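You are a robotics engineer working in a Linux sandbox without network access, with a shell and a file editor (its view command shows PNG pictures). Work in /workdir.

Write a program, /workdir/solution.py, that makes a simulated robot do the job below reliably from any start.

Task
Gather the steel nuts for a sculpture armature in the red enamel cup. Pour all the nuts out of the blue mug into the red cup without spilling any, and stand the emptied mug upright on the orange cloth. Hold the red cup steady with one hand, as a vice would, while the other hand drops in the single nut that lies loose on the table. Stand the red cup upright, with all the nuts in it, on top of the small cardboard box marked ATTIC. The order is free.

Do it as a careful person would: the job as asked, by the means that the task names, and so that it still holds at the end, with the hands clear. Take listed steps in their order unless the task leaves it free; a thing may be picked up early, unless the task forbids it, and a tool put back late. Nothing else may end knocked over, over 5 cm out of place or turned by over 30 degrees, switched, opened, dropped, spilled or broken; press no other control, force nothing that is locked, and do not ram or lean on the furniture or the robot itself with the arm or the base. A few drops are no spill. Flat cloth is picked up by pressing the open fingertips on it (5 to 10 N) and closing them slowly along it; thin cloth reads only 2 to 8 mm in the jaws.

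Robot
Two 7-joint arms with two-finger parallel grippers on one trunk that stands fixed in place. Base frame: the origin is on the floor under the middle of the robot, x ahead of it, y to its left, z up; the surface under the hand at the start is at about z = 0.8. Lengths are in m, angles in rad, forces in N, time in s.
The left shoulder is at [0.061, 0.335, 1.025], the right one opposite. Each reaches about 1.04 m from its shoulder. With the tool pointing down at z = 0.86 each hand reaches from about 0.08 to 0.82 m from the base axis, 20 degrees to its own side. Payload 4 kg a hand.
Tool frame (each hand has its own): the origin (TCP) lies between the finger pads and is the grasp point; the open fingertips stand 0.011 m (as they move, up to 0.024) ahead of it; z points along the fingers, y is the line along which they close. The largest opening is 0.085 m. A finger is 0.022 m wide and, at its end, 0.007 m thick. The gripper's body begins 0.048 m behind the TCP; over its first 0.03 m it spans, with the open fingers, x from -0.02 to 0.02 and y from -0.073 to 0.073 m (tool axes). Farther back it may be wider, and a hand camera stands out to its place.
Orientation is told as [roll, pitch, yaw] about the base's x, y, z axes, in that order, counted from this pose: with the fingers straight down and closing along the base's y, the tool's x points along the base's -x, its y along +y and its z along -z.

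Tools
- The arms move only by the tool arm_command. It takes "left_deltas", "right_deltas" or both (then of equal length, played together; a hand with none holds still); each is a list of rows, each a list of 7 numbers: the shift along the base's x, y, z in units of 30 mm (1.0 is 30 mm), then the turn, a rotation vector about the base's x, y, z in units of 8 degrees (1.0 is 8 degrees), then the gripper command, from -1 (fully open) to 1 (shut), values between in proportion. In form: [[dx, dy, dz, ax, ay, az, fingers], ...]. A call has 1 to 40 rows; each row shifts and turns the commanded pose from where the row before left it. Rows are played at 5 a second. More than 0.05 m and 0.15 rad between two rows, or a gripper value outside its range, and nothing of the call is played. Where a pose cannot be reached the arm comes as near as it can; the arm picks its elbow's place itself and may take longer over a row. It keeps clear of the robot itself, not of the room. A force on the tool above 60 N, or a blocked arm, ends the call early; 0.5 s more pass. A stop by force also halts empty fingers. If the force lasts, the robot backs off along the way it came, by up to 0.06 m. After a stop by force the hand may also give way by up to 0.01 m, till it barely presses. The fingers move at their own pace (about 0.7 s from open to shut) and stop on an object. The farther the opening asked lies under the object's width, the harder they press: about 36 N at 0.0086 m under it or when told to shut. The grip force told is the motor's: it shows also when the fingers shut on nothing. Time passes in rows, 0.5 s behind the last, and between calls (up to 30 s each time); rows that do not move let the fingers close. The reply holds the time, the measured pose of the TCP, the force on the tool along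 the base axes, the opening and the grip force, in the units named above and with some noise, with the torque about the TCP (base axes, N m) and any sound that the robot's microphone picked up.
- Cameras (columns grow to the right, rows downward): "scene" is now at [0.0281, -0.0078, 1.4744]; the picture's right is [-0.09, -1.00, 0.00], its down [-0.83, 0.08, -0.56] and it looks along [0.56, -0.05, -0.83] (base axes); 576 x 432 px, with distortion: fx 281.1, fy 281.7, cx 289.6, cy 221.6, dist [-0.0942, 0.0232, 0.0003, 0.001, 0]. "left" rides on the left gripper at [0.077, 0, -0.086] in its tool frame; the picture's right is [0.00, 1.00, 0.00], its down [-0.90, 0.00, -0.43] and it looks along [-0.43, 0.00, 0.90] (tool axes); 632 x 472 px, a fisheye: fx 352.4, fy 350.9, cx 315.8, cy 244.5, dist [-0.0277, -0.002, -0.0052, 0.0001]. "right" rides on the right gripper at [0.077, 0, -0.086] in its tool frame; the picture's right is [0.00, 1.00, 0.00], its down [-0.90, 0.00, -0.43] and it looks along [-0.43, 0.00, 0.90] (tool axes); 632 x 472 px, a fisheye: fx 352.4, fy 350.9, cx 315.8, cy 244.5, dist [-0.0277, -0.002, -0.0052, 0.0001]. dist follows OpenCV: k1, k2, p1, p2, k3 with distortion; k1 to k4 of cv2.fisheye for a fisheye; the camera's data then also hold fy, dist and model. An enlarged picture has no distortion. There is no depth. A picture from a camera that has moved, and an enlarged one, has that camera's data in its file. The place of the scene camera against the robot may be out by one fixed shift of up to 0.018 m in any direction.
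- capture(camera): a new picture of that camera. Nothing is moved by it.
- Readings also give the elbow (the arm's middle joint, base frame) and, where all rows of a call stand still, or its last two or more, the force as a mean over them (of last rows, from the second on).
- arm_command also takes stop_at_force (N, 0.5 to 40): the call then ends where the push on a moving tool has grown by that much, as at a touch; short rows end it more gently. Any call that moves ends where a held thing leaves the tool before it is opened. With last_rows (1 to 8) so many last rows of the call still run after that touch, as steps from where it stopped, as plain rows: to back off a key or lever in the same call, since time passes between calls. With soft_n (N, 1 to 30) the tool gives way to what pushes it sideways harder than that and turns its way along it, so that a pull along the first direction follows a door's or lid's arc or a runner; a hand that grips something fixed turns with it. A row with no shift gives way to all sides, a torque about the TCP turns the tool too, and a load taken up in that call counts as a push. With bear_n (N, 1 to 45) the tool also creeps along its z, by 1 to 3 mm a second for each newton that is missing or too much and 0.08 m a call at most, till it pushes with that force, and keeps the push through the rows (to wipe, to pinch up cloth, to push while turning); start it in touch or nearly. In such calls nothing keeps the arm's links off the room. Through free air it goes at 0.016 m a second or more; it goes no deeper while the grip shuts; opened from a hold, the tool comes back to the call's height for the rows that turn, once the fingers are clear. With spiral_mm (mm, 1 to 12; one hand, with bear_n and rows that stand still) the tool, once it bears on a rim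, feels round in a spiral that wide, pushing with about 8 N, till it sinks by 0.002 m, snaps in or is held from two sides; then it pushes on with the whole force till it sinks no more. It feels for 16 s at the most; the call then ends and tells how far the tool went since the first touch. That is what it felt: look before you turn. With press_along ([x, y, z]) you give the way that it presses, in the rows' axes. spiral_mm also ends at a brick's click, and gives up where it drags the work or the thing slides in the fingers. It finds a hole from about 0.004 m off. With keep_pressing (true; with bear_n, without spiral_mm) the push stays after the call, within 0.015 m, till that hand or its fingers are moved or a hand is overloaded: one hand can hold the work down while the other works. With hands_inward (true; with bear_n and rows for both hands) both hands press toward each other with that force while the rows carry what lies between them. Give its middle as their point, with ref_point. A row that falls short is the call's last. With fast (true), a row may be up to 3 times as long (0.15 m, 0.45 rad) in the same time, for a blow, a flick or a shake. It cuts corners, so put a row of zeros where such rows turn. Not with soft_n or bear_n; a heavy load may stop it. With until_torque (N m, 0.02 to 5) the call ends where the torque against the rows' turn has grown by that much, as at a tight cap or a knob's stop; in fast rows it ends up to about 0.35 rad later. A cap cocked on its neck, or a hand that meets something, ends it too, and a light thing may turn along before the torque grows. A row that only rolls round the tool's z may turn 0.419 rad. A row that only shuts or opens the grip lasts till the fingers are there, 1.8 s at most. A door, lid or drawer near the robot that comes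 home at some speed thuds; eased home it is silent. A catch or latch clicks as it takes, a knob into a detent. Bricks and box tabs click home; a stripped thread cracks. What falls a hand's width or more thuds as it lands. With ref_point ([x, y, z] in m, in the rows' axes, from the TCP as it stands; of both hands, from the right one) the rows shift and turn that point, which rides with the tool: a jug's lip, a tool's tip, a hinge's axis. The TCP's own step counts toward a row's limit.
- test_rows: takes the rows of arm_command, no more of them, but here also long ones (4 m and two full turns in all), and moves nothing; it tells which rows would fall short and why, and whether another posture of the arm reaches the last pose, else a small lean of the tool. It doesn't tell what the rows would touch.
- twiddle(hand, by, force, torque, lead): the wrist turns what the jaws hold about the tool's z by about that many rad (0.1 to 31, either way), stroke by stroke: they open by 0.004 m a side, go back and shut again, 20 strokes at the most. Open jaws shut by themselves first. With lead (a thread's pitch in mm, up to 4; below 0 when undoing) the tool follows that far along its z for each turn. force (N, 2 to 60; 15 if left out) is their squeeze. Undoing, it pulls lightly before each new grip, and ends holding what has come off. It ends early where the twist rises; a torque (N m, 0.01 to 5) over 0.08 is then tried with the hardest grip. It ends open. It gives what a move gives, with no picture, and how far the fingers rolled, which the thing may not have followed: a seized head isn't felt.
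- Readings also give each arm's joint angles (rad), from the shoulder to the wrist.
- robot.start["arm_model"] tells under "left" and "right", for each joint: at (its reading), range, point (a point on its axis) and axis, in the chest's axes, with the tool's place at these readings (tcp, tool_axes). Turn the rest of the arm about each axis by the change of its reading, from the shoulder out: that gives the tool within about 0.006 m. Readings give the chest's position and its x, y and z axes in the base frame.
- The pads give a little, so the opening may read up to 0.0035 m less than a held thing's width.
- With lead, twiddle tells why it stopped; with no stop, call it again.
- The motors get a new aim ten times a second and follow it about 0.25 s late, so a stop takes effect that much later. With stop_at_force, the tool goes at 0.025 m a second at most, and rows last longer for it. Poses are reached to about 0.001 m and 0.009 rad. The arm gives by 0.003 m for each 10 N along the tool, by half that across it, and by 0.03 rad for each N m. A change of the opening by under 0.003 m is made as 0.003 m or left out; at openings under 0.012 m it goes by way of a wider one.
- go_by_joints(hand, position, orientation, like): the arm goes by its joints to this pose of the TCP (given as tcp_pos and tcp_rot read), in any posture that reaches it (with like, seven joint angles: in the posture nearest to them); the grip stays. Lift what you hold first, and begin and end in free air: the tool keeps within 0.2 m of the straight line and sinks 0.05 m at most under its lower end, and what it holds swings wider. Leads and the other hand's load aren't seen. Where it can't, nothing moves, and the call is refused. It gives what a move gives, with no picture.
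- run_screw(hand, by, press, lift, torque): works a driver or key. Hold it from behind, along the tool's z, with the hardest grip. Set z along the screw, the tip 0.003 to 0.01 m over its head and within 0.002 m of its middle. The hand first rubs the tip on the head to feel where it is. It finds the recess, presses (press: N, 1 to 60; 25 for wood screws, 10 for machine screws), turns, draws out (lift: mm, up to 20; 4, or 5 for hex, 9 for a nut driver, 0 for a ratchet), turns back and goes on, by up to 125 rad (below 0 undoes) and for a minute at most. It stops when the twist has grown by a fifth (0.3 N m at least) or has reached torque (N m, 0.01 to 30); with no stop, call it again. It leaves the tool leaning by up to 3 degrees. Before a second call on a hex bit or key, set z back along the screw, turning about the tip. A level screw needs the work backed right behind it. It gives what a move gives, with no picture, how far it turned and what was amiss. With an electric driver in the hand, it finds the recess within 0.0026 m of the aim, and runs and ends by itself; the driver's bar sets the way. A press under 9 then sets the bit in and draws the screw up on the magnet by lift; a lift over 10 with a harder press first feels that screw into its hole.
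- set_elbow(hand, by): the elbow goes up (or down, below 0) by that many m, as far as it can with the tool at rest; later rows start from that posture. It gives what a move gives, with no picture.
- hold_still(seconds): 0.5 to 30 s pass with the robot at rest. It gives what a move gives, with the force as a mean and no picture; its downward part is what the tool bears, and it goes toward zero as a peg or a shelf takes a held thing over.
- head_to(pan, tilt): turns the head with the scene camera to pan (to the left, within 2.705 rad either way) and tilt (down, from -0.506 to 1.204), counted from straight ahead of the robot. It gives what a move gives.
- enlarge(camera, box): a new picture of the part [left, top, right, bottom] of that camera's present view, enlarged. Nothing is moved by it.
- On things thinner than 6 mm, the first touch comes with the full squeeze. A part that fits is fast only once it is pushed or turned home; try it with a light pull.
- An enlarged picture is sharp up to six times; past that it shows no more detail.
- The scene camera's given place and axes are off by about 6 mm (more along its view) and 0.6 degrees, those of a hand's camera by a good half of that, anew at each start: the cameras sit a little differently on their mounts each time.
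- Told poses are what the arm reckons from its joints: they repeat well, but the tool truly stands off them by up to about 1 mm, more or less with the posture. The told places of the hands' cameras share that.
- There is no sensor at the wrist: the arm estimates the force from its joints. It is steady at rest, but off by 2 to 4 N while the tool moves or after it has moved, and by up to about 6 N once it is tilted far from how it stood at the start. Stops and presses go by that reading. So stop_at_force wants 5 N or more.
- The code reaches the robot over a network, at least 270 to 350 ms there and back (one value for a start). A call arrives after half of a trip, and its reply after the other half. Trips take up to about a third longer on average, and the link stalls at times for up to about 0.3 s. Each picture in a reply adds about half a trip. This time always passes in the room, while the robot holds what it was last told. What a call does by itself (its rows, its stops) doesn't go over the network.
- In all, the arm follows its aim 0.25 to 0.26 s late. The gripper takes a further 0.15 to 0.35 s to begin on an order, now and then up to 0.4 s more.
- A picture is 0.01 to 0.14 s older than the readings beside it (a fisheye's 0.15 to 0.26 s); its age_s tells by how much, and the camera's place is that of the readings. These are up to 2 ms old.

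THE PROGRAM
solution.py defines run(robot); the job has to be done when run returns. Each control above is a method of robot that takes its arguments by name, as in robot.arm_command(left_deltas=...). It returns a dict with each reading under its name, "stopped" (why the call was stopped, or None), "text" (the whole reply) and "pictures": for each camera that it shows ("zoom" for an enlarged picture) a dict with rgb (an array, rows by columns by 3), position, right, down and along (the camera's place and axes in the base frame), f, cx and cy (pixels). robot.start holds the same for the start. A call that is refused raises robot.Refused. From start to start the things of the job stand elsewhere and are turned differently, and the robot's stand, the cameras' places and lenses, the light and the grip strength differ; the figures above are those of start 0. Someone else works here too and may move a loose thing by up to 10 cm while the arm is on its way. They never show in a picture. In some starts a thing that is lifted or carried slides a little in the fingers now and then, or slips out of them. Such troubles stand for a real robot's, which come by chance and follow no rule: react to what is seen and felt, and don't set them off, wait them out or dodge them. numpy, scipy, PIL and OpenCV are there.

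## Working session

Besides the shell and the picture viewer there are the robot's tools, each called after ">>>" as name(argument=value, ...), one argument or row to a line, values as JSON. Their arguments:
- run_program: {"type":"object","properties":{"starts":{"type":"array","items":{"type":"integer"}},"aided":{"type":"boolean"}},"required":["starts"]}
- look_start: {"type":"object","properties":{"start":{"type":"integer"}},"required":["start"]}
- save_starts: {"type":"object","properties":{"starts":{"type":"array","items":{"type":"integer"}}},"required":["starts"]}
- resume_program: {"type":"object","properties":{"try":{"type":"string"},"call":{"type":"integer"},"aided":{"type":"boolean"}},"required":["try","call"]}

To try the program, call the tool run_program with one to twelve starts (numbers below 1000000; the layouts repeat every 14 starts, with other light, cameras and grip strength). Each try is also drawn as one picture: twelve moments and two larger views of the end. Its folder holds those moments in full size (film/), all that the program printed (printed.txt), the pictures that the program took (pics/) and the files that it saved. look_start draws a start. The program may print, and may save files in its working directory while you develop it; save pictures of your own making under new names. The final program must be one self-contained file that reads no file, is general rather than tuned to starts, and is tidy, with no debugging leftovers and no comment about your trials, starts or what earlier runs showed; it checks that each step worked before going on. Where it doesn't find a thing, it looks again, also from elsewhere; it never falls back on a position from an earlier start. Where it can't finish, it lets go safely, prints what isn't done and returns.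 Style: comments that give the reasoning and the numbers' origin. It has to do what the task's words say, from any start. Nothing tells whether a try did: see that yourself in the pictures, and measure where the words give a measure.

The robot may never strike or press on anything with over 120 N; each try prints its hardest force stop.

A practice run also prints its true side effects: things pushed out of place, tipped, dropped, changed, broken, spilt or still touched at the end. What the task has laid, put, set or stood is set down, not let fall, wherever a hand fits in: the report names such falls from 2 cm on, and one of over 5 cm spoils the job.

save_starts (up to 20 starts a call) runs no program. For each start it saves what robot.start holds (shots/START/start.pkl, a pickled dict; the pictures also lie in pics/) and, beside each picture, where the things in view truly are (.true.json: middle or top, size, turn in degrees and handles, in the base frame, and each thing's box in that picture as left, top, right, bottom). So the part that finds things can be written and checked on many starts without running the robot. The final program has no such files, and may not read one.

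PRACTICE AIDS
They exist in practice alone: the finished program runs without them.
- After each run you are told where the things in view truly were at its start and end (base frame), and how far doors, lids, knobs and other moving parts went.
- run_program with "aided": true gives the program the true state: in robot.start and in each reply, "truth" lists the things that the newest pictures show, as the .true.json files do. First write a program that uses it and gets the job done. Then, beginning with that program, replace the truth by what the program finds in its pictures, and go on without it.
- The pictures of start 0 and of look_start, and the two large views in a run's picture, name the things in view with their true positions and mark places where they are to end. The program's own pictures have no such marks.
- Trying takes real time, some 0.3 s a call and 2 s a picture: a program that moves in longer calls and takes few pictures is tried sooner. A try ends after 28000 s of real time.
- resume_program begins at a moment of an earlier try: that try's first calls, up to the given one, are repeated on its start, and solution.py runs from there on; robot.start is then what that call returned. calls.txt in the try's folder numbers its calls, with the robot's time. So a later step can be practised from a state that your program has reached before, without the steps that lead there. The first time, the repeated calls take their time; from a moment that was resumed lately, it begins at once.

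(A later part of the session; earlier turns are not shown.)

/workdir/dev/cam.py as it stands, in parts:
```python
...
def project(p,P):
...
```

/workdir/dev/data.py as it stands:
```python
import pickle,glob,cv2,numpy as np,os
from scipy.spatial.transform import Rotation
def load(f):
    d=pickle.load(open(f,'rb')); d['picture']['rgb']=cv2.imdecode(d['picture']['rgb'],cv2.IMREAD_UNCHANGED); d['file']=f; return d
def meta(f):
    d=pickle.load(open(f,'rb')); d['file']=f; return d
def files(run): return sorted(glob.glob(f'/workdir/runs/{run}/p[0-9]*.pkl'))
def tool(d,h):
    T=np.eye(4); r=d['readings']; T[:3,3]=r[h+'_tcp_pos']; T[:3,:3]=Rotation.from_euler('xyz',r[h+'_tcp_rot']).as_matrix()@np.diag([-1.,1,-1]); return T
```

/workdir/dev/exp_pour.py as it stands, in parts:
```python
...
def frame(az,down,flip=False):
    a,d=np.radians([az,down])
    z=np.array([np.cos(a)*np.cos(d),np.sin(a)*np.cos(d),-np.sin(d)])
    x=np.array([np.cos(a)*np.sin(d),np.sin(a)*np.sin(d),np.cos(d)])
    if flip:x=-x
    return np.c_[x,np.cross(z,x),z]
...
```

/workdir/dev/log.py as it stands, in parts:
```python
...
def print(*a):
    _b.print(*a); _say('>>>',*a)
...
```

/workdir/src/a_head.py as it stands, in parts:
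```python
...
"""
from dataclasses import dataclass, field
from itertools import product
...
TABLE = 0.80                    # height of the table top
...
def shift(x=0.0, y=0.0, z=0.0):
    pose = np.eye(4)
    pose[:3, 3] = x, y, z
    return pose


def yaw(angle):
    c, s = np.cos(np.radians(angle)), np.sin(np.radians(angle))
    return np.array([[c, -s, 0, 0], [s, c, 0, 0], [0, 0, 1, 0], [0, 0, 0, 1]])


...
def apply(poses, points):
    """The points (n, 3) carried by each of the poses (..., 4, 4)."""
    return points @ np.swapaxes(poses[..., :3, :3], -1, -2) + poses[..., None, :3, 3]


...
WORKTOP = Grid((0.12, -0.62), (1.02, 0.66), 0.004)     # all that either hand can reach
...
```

View /workdir/dev/m.png

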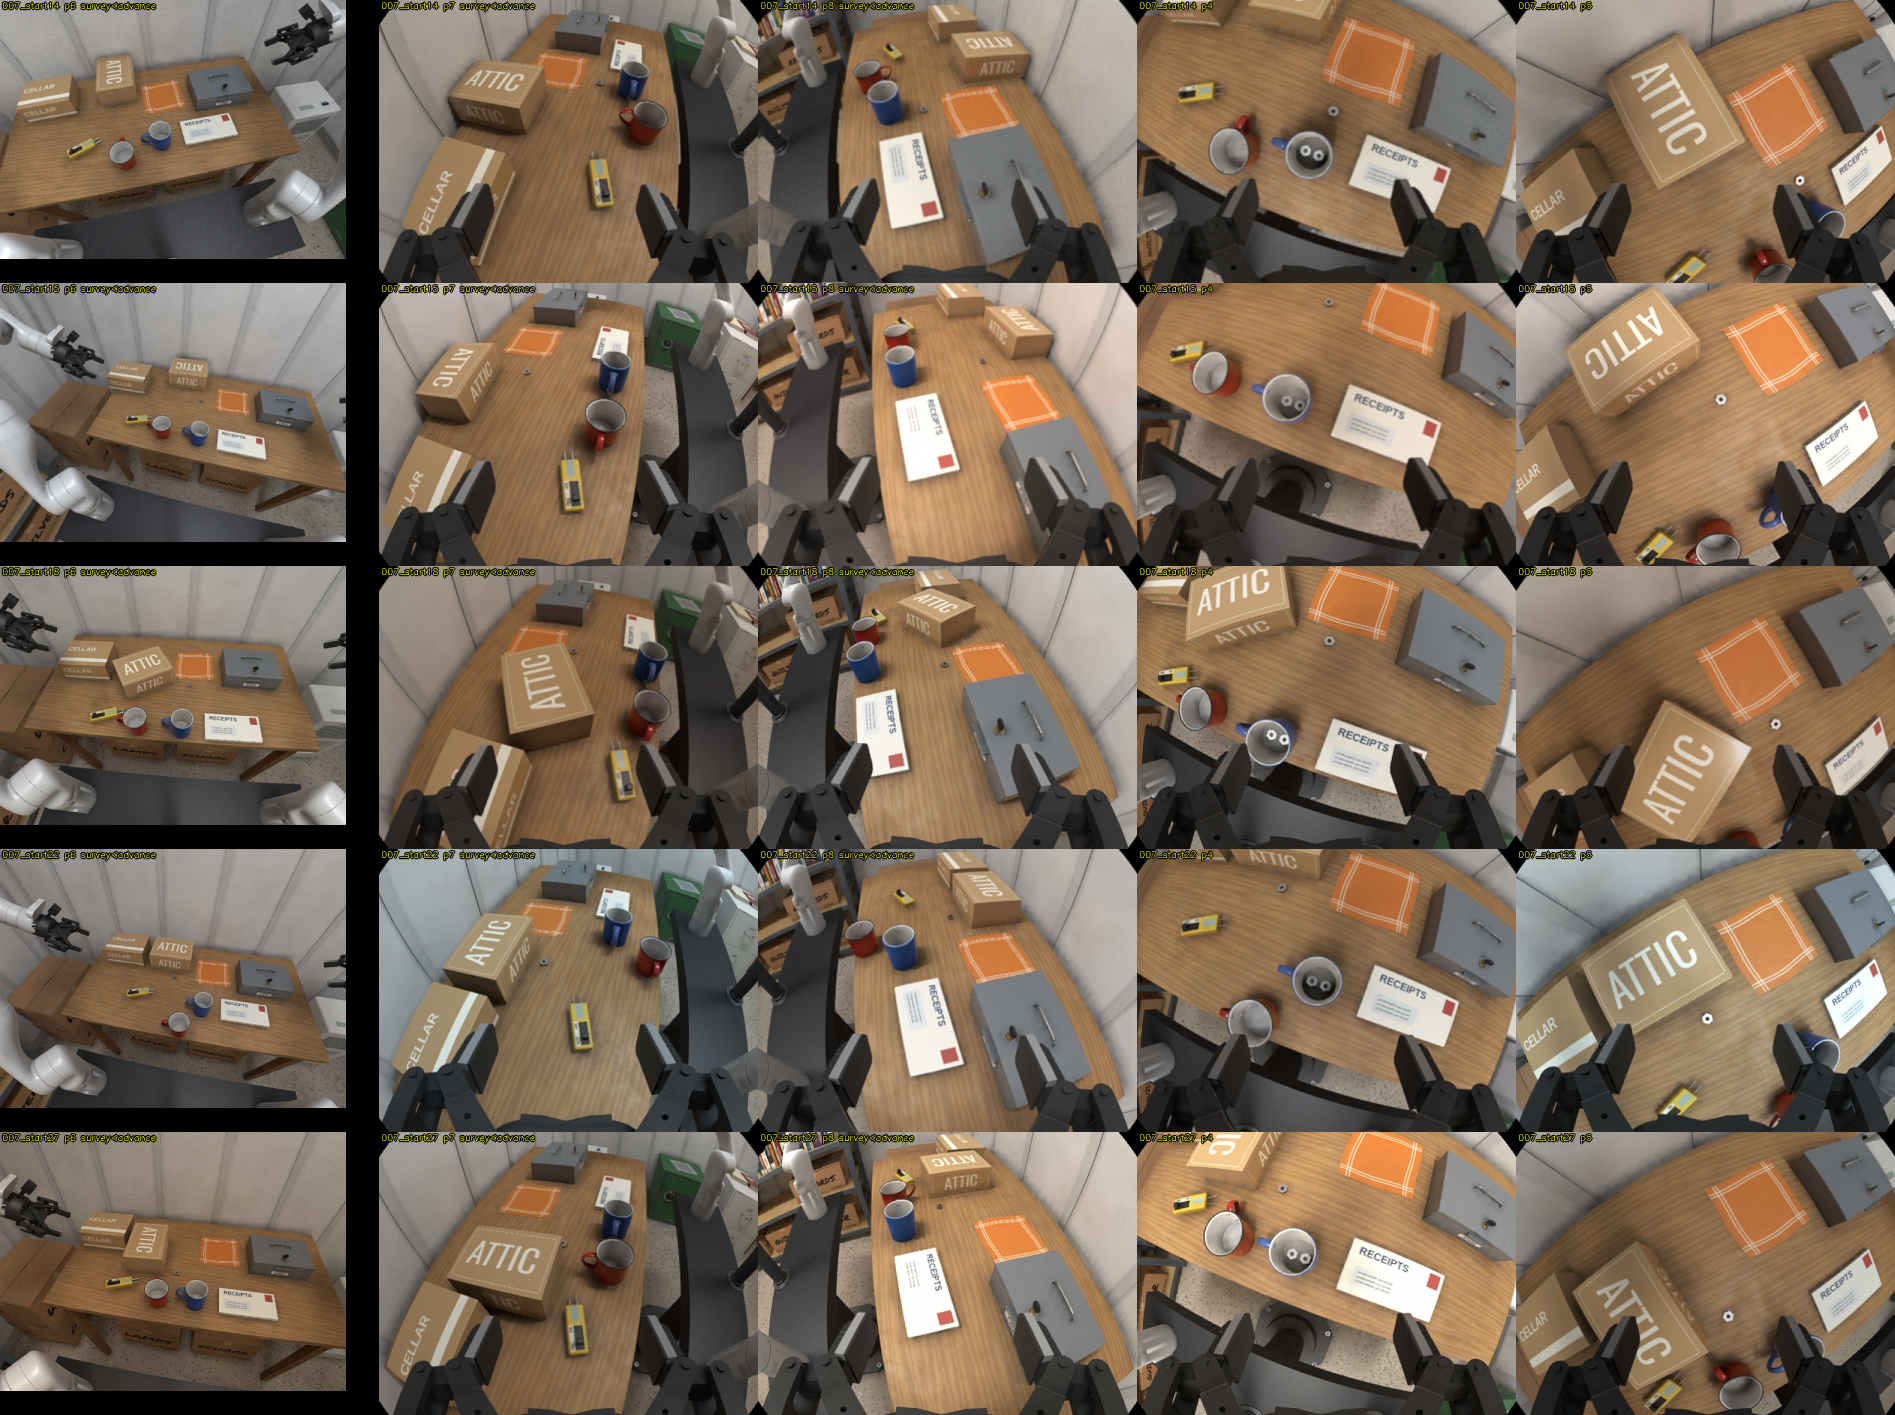

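```bash
cd /workdir; cat >> dev/data.py <<'EOF'
def vessel_truth(d,name):
    t=d['known'][name]; y=np.radians(t['yaw']); o=.019 if name=='mug' else .016
    return np.r_[np.array(t['centre'][:2])-o*np.array([np.cos(y),np.sin(y)]),t['foot_top_z'][0]],t['yaw'],t.get('tilt',0)
EOF
cat > dev/t10.py <<'EOF'
import sys; sys.path.insert(0,'dev')
from data import *; from cam import project
def chroma(rgb):
    L=np.log(rgb.astype(np.float32)+6); return L[...,0]-L[...,1],L[...,1]-L[...,2],L[...,1]
G=np.stack(np.meshgrid(np.arange(.3,.8,.01),np.arange(-.3,.3,.01),[.8]),-1).reshape(-1,3)
for run in['006_start9','007_start22']:
  for cam in('right','left'):
    out=[]
    for f in files(run):
        if cam not in f: continue
        d=load(f); p=d['picture']; uv=project(p,G); ok=(uv[:,0]>0)&(uv[:,0]<631)&(uv[:,1]>0)&(uv[:,1]<471)
        a,b,l=chroma(p['rgb'][uv[ok,1].astype(int),uv[ok,0].astype(int)]); m=(a+b>.35)&(a<.5)
        fa,fb,fl=chroma(p['rgb'][440:465,60:120].reshape(-1,3))
        if m.sum()>100: out.append(f"{f[-14:-10]}:({np.median(a[m]):.2f},{np.median(b[m]):.2f},{np.exp(np.median(l[m])):.0f})")
    print(run,cam,' '.join(out))
EOF
python3 dev/t10.py
```

```text
006_start9 right p002:(0.24,0.37,130) p006:(0.24,0.37,138) p007:(0.25,0.38,126) p008:(0.25,0.39,123) p009:(0.25,0.39,118) p010:(0.25,0.40,114) p011:(0.25,0.39,122) p014:(0.25,0.40,112) p016:(0.24,0.37,117) p021:(0.25,0.40,111) p024:(0.25,0.36,128) p027:(0.25,0.36,120) p028:(0.25,0.37,116) p031:(0.24,0.37,131) p032:(0.23,0.34,131) p033:(0.24,0.36,129) p034:(0.24,0.37,118) p035:(0.24,0.37,124) p038:(0.24,0.36,125) p044:(0.26,0.39,99) p045:(0.26,0.38,80) p048:(0.26,0.39,94) p051:(0.24,0.37,126) p059:(0.24,0.37,138) p062:(0.24,0.37,116) p065:(0.24,0.37,136) p069:(0.24,0.37,121)
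006_start9 left /p00:(0.27,0.40,145) /p00:(0.27,0.38,142) /p01:(0.28,0.38,119) /p01:(0.29,0.39,104) /p01:(0.29,0.39,119) /p02:(0.28,0.38,119) /p02:(0.28,0.38,135) /p02:(0.28,0.38,121) /p03:(0.28,0.38,126) /p03:(0.28,0.38,130) /p03:(0.28,0.39,118) /p04:(0.28,0.38,124) /p04:(0.28,0.37,103) /p04:(0.28,0.37,99) /p04:(0.28,0.37,92) /p04:(0.28,0.37,99) /p05:(0.27,0.38,129) /p05:(0.27,0.39,134) /p05:(0.27,0.39,126) /p05:(0.27,0.39,137) /p05:(0.27,0.38,141) /p05:(0.27,0.38,140) /p05:(0.27,0.38,135) /p06:(0.27,0.37,141) /p06:(0.26,0.36,129) /p06:(0.26,0.36,125) /p06:(0.27,0.38,127)
007_start22 right p002:(0.25,0.35,120) p004:(0.25,0.34,114) p008:(0.26,0.35,123) p009:(0.25,0.34,120) p010:(0.26,0.36,115) p011:(0.26,0.36,114) p012:(0.26,0.37,112) p013:(0.26,0.36,122) p016:(0.26,0.37,104) p018:(0.25,0.33,117) p020:(0.26,0.38,89) p023:(0.26,0.36,114) p026:(0.26,0.33,105) p029:(0.26,0.33,97) p030:(0.28,0.35,76) p033:(0.26,0.35,116) p034:(0.25,0.33,100) p035:(0.26,0.35,98) p036:(0.27,0.36,95) p037:(0.26,0.36,72) p040:(0.27,0.36,86) p046:(0.26,0.36,109) p047:(0.26,0.37,124) p050:(0.26,0.36,117) p053:(0.26,0.35,117) p061:(0.26,0.34,110) p064:(0.26,0.35,114) p067:(0.25,0.35,125) p071:(0.26,0.35,116)
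007_start22 left /p00:(0.16,0.30,148) /p00:(0.15,0.27,143) /p00:(0.17,0.29,121) /p01:(0.18,0.30,97) /p01:(0.17,0.30,107) /p01:(0.18,0.30,103) /p02:(0.17,0.30,109) /p02:(0.17,0.29,115) /p02:(0.17,0.29,113) /p03:(0.17,0.29,126) /p03:(0.17,0.29,98) /p04:(0.17,0.29,115) /p04:(0.17,0.29,110) /p04:(0.17,0.29,112) /p04:(0.18,0.30,77) /p04:(0.18,0.30,86) /p04:(0.18,0.30,79) /p05:(0.17,0.29,114) /p05:(0.16,0.28,121) /p05:(0.16,0.28,124) /p05:(0.16,0.28,117) /p05:(0.17,0.29,116) /p05:(0.17,0.29,122) /p06:(0.17,0.29,112) /p06:(0.17,0.28,108) /p06:(0.16,0.27,110) /p06:(0.16,0.27,122) /p07:(0.17,0.29,120)
```

```bash
cd /workdir; cat > src/b_see.py <<'EOF'
# ---------------------------------------------------------------- seeing

# A colour is (redness, yellowness, light) = (log R/G, log G/B, log G), with each
# camera's cast taken out so that the table's wood reads WOOD and grey reads about 0.
WOOD = np.array([0.24, 0.36])


class View:
    """A picture, looked up by points in the base frame."""

    def __init__(self, picture, cast=(0, 0), offset=0.0):
        self.lens = picture
        self.axes = np.array([picture["right"], picture["down"], picture["along"]], float)
        self.origin = np.array(picture["position"]) + offset * self.axes[0]
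        self.on_hand = picture.get("model") == "fisheye"
        # The 6 keeps the grain of dark pixels from reading as colour.
        red, green, blue = np.moveaxis(np.log(picture["rgb"].astype(np.float32) + 6), -1, 0)
        self.image = np.dstack([red - green - cast[0], green - blue - cast[1], green]).astype(np.float32)

    def pixels(self, points):
        x, y, z = np.moveaxis((points - self.origin) @ self.axes.T, -1, 0)
        lens, k = self.lens, self.lens["dist"]
        if self.on_hand:
            aside = np.maximum(np.hypot(x, y), 1e-9)
            angle = np.minimum(np.arctan2(aside, z), 1.4)
            scale = angle * np.polyval([k[3], k[2], k[1], k[0], 1], angle ** 2) / aside
            u, v = x * scale, y * scale
        else:
            x, y = x / np.maximum(z, 1e-3), y / np.maximum(z, 1e-3)
            square = np.minimum(x * x + y * y, 3)
            scale = np.polyval([k[4], k[1], k[0], 1], square)
            u = x * scale + 2 * k[2] * x * y + k[3] * (square + 2 * x * x)
            v = y * scale + 2 * k[3] * x * y + k[2] * (square + 2 * y * y)
        return np.stack([lens["cx"] + lens["f"] * u, lens["cy"] + lens["fy"] * v], axis=-1)

    def colours(self, points):
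        """The three parts of the colour seen toward each of a raster of points; NaN if unseen."""
        found = cv2.remap(self.image, self.pixels(points).astype(np.float32), None, cv2.INTER_LINEAR,
                          borderValue=(np.nan,) * 3)
        return np.moveaxis(found, -1, 0)

    def without(self, solids):
        """The view with some solids, each given as a set of points, blanked out."""
        view = copy(self)
        view.image = self.image.copy()
        for points in solids:
            hull = cv2.convexHull(np.clip(self.pixels(points), -5000, 5000).astype(np.int32))
            cv2.fillConvexPoly(view.image, hull, (np.nan,) * 3)
        return view

    def wood(self):
        """The colour of the table: that of most of what is warm on the worktop."""
        colours = self.colours(WORKTOP.points(TABLE)[::3, ::3]).reshape(3, -1)
        warm = colours[:, colours[0] + colours[1] > 0.3]
        return np.median(warm, axis=1) if warm.size else np.r_[WOOD, np.nan]
EOF
sed -i 's/^from dataclasses import dataclass, field/from copy import copy\nfrom dataclasses import dataclass, field/' src/a_head.py
cat > dev/env.py <<'EOF'
import sys,time; sys.path.insert(0,'/workdir/dev')
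from data import *; from pm import montage,label
exec(open('/workdir/src/a_head.py').read()); exec(open('/workdir/src/b_see.py').read())
RUNS=[os.path.basename(r) for r in sorted(glob.glob('/workdir/runs/007*'))]
OLD=[os.path.basename(r) for r in sorted(glob.glob('/workdir/runs/00[56]*'))]
_C={}
def casts(run):
    if run not in _C:
        c={}
        for f in files(run):
            d=meta(f)
            if d['tag'].startswith('survey') and d['camera'] not in c: c[d['camera']]=View(load(f)['picture']).wood()[:2]-WOOD
            if len(c)==3: break
        _C[run]=c
    return _C[run]
def view(run,f):
    d=load(f); return View(d['picture'],casts(run)[d['camera']]),d
def tagged(run,start): return [f for f in files(run) if meta(f)['tag'].startswith(start)]
def surveys(run):
    F=tagged(run,'survey'); return [F[i:i+3] for i in range(0,len(F),3)]
def pose_of(t,z): return shift(*t['centre'][:2],z)@yaw(t['yaw'])
EOF
cat > dev/t11.py <<'EOF'
exec(open('/workdir/dev/env.py').read())
from collections import defaultdict
S=defaultdict(list)
def sq(a,b): return np.stack(np.meshgrid(np.linspace(-a,a,12),np.linspace(-b,b,12),[0]),-1)[:,:,0]
for run in RUNS:
    print(run,{k:np.round(v,2).tolist() for k,v in casts(run).items()})
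    for f in surveys(run)[0]:
        v,d=view(run,f); K=meta(surveys(run)[0][2])['known']; w=v.wood()
        def add(n,P):
            c=v.colours(P).reshape(3,-1); c=c[:,~np.isnan(c[0])]
            if c.size: S[n,d['camera']].append(np.median(c,axis=1)-[0,0,w[2]])
        add('cloth',apply(pose_of(K['duster'],.801),sq(.04,.04)))
        add('cash',apply(pose_of(K['cash box'],.885),sq(.09,.06)))
        add('env',apply(pose_of(K['stuffed envelope'],.816),sq(.08,.04)))
        add('card',apply(pose_of(K['ATTIC'],.9),sq(.09,.06)))
        add('meter',apply(pose_of(K['moisture meter'],.824)@shift(x=.02),sq(.03,.018)))
        for n in('mug','enamel mug'):
            foot=vessel_truth({'known':K},n)[0]; h=.095 if n=='mug' else .08
            add(n+' mouth',foot+[0,0,h]+sq(.02,.02)); add(n+' wall',foot+[0,0,.0]+sq(.015,.015))
for k in sorted(S):
    A=np.array(S[k]); print(k,len(A),'min',np.round(A.min(0),2),'med',np.round(np.median(A,0),2),'max',np.round(A.max(0),2))
EOF
python3 dev/t11.py
```

```text
007_start14 {'scene': [0.0, -0.03], 'left': [0.02, -0.02], 'right': [0.02, -0.0]}Traceback (most recent call last):
  File "/workdir/dev/t11.py", line 12, in <module>
    add('cloth',apply(pose_of(K['duster'],.801),sq(.04,.04)))
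                      ~~~~~~~^^^^^^^^^^^^^^^^^^
  File "<string>", line 21, in pose_of
KeyError: 'yaw'
```

```bash
cd /workdir; wc -l src/*.py dev/*.py; cat src/a_head.py
```

```text
  315 src/a_head.py
   55 src/b_see.py
  210 src/c_plan.py
  370 src/d_job.py
   20 dev/aid.py
   22 dev/cam.py
   12 dev/data.py
   21 dev/env.py
   69 dev/exp_pour.py
   52 dev/log.py
   14 dev/mont.py
   18 dev/pm.py
   21 dev/simroom.py
   21 dev/t1.py
   15 dev/t10.py
   21 dev/t11.py
   45 dev/t2.py
   33 dev/t3.py
   14 dev/t4.py
   14 dev/t5.py
   14 dev/t6.py
   19 dev/t7.py
   15 dev/t8.py
    9 dev/t9.py
   18 dev/truth.py
 1437 total
"""Gather the steel nuts in the red enamel cup and stand it on the ATTIC box.

The steps, each checked in the pictures and repeated if it did not work:
  1. One hand grips the blue mug across its body, pours it into the red cup
     and stands it on the orange cloth.
  2. One hand picks up the loose nut; the other clamps the cup's rim while the
     nut is let go inside the cup.
  3. One hand carries the cup by its rim onto the box marked ATTIC.

Every grip and path is chosen from many candidates by its clearance to what the
cameras saw and by how far it keeps the arm from its joint limits.

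Units are m, N and s. Angles are in degrees, except joint angles and rotation
vectors (rad). Poses are 4 x 4 matrices in the base frame.
"""
from copy import copy
from dataclasses import dataclass, field
from itertools import product

import cv2
import numpy as np
from scipy import ndimage, optimize
from scipy.spatial.transform import Rotation

TABLE = 0.80                    # height of the table top
BOX_SIZE = (0.22, 0.16, 0.10)   # both small cardboard boxes
BOX_TOP = TABLE + BOX_SIZE[2]
CLOTH_SIDE = 0.177
NUT_FLATS, NUT_HEIGHT = 0.019, 0.009    # an M12 nut
FULL_OPENING = 0.085
HANDS = ("left", "right")


@dataclass(frozen=True)
class Kind:
    """Size and colour of a vessel that is white inside."""
    name: str
    colour: str
    radius: float        # outside, at the rim
    white_radius: float  # where the white inside meets the coloured or black rim
    height: float
    handle_reach: float  # from the axis to the far side of the handle


MUG = Kind("blue mug", "blue", 0.039, 0.0372, 0.095, 0.077)
CUP = Kind("red cup", "red", 0.043, 0.0400, 0.080, 0.075)


class Setback(Exception):
    """A step did not go as meant; the hands are put in order and it is tried again."""


# ---------------------------------------------------------------- geometry

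def turned(vectors):
    """Rotation matrices for rotation vectors, of any leading shape."""
    vectors = np.asarray(vectors, float)
    return Rotation.from_rotvec(vectors.reshape(-1, 3)).as_matrix().reshape(vectors.shape + (3,))


def turn_between(start, end):
    """Rotation vectors (base axes) that take the poses start to the poses end."""
    change = end[..., :3, :3] @ np.swapaxes(start[..., :3, :3], -1, -2)
    return Rotation.from_matrix(change.reshape(-1, 3, 3)).as_rotvec().reshape(change.shape[:-1])


def shift(x=0.0, y=0.0, z=0.0):
    pose = np.eye(4)
    pose[:3, 3] = x, y, z
    return pose


def yaw(angle):
    c, s = np.cos(np.radians(angle)), np.sin(np.radians(angle))
    return np.array([[c, -s, 0, 0], [s, c, 0, 0], [0, 0, 1, 0], [0, 0, 0, 1]])


def pitch(angle):
    c, s = np.cos(np.radians(angle)), np.sin(np.radians(angle))
    return np.array([[c, 0, s, 0], [0, 1, 0, 0], [-s, 0, c, 0], [0, 0, 0, 1]])


def pointing(azimuth, dip, camera_above=True):
    """A tool that points toward azimuth, dip below level, its jaws closing level."""
    return yaw(azimuth) @ pitch(90 + dip) @ yaw(180 if camera_above else 0)


def wrapped(angle):
    return (np.asarray(angle) + 180) % 360 - 180


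def heading(vector):
    return float(np.degrees(np.arctan2(vector[1], vector[0])))


def circle(radius, count):
    """Points on a level circle round the origin."""
    angles = np.arange(count) * 2 * np.pi / count
    return radius * np.c_[np.cos(angles), np.sin(angles), np.zeros(count)]


def apply(poses, points):
    """The points (n, 3) carried by each of the poses (..., 4, 4)."""
    return points @ np.swapaxes(poses[..., :3, :3], -1, -2) + poses[..., None, :3, 3]


def blend(start, end, share):
    """Poses a share of the way from start to end, as the arm's rows would go."""
    pose = start + share * (end - start)
    pose[..., :3, :3] = turned(share * turn_between(start, end)) @ start[..., :3, :3]
    return pose


def subdivided(paths):
    """Paths (count, waypoints, 4, 4) in steps of at most 4 cm and 0.3 rad."""
    poses = [paths[:, 0]]
    for k in range(paths.shape[1] - 1):
        start, end = paths[:, k], paths[:, k + 1]
        steps = int(1 + max(np.linalg.norm(end[:, :3, 3] - start[:, :3, 3], axis=1).max() / 0.04,
                            np.linalg.norm(turn_between(start, end), axis=1).max() / 0.3))
        poses += [blend(start, end, (n + 1) / steps) for n in range(steps)]
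    return np.stack(poses, axis=1)


# ---------------------------------------------------------------- the arms

class Arm:
    """Kinematics of one arm, for many postures at a time."""

    def __init__(self, model, chest):
        self.rest = np.array(model["at"])
        self.limits = np.array(model["range"]).T
        self.points = np.array(model["point"]) + chest
        axes = np.array(model["axis"])
        self.axes = axes / np.linalg.norm(axes, axis=1, keepdims=True)
        self.tool = shift(*(np.array(model["tcp"]) + chest))
        self.tool[:3, :3] = Rotation.from_matrix(np.array(model["tool_axes"]).T).as_matrix()

    def chain(self, joints):
        """The tool's poses, and a point on and the direction of each joint's axis."""
        link = np.tile(np.eye(4), (len(joints), 1, 1))
        points, axes = [], []
        for j, (point, axis) in enumerate(zip(self.points, self.axes)):
            points.append(link[:, :3, :3] @ point + link[:, :3, 3])
            axes.append(link[:, :3, :3] @ axis)
            link[:, :3, :3] = link[:, :3, :3] @ turned(np.outer(joints[:, j] - self.rest[j], axis))
            link[:, :3, 3] = points[-1] - link[:, :3, :3] @ point
        return link @ self.tool, np.stack(points, axis=1), np.stack(axes, axis=1)

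    def solve(self, joints, goals, rounds, free=np.ones(7)):
        """The least joint motion toward the goals, and whether they were reached."""
        for _ in range(rounds):
            tools, points, axes = self.chain(joints)
            error = np.c_[goals[:, :3, 3] - tools[:, :3, 3], turn_between(tools, goals)]
            levers = np.cross(axes, tools[:, None, :3, 3] - points)
            effect = np.concatenate([levers, axes], axis=2) * free[:, None]
            damped = np.swapaxes(effect, 1, 2) @ effect + 1e-4 * np.eye(6)
            step = (effect @ np.linalg.solve(damped, error[..., None]))[..., 0]
            joints = joints + step / np.maximum(1, np.abs(step).max(axis=1, keepdims=True) / 0.5)
        return joints, np.linalg.norm(error[:, :3], axis=1) < 0.01

    def postures(self, goals):
        """Both wrist flips of an elbow-up posture for each goal: (2, count, 7)."""
        seed = np.r_[0.0, 0.5, -0.2, 1.6, 0.0, 1.0, 0.0]
        free = np.r_[1, 1, 0, 1, 1, 1, 1]   # the upper arm's roll is what swings the elbow out
        joints = self.solve(np.tile(seed, (len(goals), 1)), goals, 25, free)[0]
        flipped = joints * [1, 1, 1, 1, 1, -1, 1] + [0, 0, 0, 0, np.pi, 0, np.pi]
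        both = np.stack([joints, self.solve(flipped, goals, 3, free)[0]])
        return (both + np.pi) % (2 * np.pi) - np.pi

    def follow(self, joints, paths):
        """Follow finely divided paths as the robot does, by the least joint motion.

        Gives the last postures, the ease, and the elbows and wrists on the way.
        The ease (rad) is the least distance to a joint limit, to a stretched
        elbow or to a straight wrist, where the joints would have to whip round.
        """
        ease, links = np.full(len(paths), np.inf), []
        for k in range(paths.shape[1]):
            joints, reached = self.solve(joints, paths[:, k], 3)
            to_limit = np.minimum(joints - self.limits[0], self.limits[1] - joints).min(axis=1)
            to_straight = np.minimum(joints[:, 3] - 0.25, np.abs(joints[:, 5]) - 0.1)
            ease = np.minimum(ease, np.where(reached, np.minimum(to_limit, to_straight), -1))
            links.append(self.chain(joints)[1][:, [3, 5]])
        return joints, ease, np.stack(links, axis=1)


def fingertip(opening):
    """How far the tips stand ahead of the TCP: 11 mm when open, 24 mm when shut."""
    return 0.024 - 0.013 * (opening / FULL_OPENING) ** 2.5


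def hand_balls(opening):
    """The hand and wrist as balls (x, y, z, radius) in the tool frame; fingers first."""
    half, tip = opening / 2, fingertip(opening)
    pairs = [(0, half + 0.003, tip - 0.010, 0.010),     # fingertip
             (0, half + 0.005, tip - 0.027, 0.012),     # root of the pad
             (0, half + 0.014, tip - 0.053, 0.019),     # knuckle
             (0, 0.050, -0.072, 0.023),                 # outer link
             (0.056, 0.030, -0.160, 0.023)]             # white camera bar on the wrist
    singles = [(0, 0, -0.085, 0.037), (0, 0, -0.125, 0.044),              # gripper body
               (0.080, 0, -0.103, 0.028), (0.055, 0, -0.125, 0.020),      # hand camera, its bracket
               (0.056, 0, -0.160, 0.023), (0, 0, -0.170, 0.048),
               (0, 0, -0.215, 0.048), (0, 0, -0.260, 0.048), (0, 0, -0.310, 0.062)]
    return np.array([(x, side * y, z, r) for x, y, z, r in pairs for side in (1, -1)] + singles)


def carried(balls, pose):
    """Balls given in the frame pose, told in the frame that pose is told in."""
    return np.c_[apply(pose, balls[:, :3]), balls[:, 3]]


def forearm_balls(links):
    """Balls along the forearm, from the elbows and wrists (..., 2, 3)."""
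    shares = np.linspace(0, 0.8, 5)[:, None]
    centres = links[..., :1, :] * (1 - shares) + links[..., 1:, :] * shares
    return centres, np.r_[0.065, 0.05, 0.05, 0.05, 0.05]


# ---------------------------------------------------------------- the things on the table

@dataclass
class Vessel:
    kind: Kind
    foot: np.ndarray    # middle of its base
    handle: float       # azimuth of the handle

    @property
    def pose(self):
        """Origin in the middle of the base, x toward the handle."""
        return shift(*self.foot) @ yaw(self.handle)

    def handle_balls(self):
        """The handle's loop, in the vessel's own frame."""
        kind = self.kind
        angles = np.radians([-60, -30, 0, 30, 60])
        out = kind.radius + (kind.handle_reach - kind.radius - 0.007) * np.cos(angles)
        up = kind.height * (0.6 + 0.27 * np.sin(angles))
        return np.c_[out, np.zeros(5), up, np.full(5, 0.008)]

    def balls(self):
        """The whole outline, in the vessel's own frame."""
        rings = [circle(self.kind.radius - 0.002, 12) + [0, 0, z]
                 for z in np.linspace(0.002, self.kind.height - 0.002, 4)]
        return np.r_[np.c_[np.concatenate(rings), np.full(48, 0.002)], self.handle_balls()]


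def column_distance(outside, top, points):
    """Distance to an upright solid, given the distance from its footprint."""
    return np.hypot(np.maximum(outside, 0), np.maximum(points[..., 2] - top, 0))


def ball_distance(balls, points):
    return np.min([np.linalg.norm(points - ball[:3], axis=-1) - ball[3] for ball in balls], axis=0)


class Grid:
    """A level raster: rows run along x and columns along y."""

    def __init__(self, low, high, step):
        self.low, self.step = np.array(low, float), step
        self.shape = tuple(np.round((np.array(high) - self.low) / step).astype(int) + 1)

    @classmethod
    def around(cls, centre, half, step):
        return cls(centre[:2] - half, centre[:2] + half, step)

    def points(self, z):
        cells = np.moveaxis(np.indices(self.shape), 0, -1)
        return np.dstack([self.place(cells), np.full(self.shape, z)])

    def place(self, cells):
        return self.low + self.step * np.asarray(cells)

    def lookup(self, raster, points):
        cells = np.clip(np.round((points[..., :2] - self.low) / self.step).astype(int),
                        0, np.array(self.shape) - 1)
        return raster[cells[..., 0], cells[..., 1]]


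WORKTOP = Grid((0.12, -0.62), (1.02, 0.66), 0.004)     # all that either hand can reach


@dataclass
class Room:
    """What the hands have to keep clear of."""
    vessels: dict = field(default_factory=dict)   # by kind
    boxes: dict = field(default_factory=dict)     # by label: the pose of the lid's middle
    clutter: list = field(default_factory=list)   # (top, distance from it on WORKTOP)
    cloth: np.ndarray = None                      # its middle
    nuts: list = field(default_factory=list)      # the pose of each loose nut, x toward a flat

    def clearance(self, points, radii, gripped=None, carrying=None, table=True):
        """Least gap between the balls (count, steps, n, 3) and the room, for each of count.

        Of the vessel being gripped only the handle counts; the one being carried is left out.
        """
        distances = [points[..., 2] - TABLE] if table else []
        distances += [column_distance(WORKTOP.lookup(raster, points), top, points)
                      for top, raster in self.clutter]
        for lid in self.boxes.values():
            local = np.abs((points - lid[:3, 3]) @ lid[:3, :2]) - np.array(BOX_SIZE[:2]) / 2
            outside = np.linalg.norm(np.maximum(local, 0), axis=-1)
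            distances.append(column_distance(outside, BOX_TOP, points))
        for kind, vessel in self.vessels.items():
            if kind is not carrying:
                distances.append(ball_distance(carried(vessel.handle_balls(), vessel.pose), points))
            if kind is not carrying and kind is not gripped:
                outside = np.linalg.norm(points[..., :2] - vessel.foot[:2], axis=-1) - kind.radius
                distances.append(column_distance(outside, vessel.foot[2] + kind.height, points))
        # The robot's neck is a pole on the base axis.
        distances.append(np.linalg.norm(points[..., :2], axis=-1) - 0.07)
        return (np.min(distances, axis=0) - radii).min(axis=(1, 2))
```

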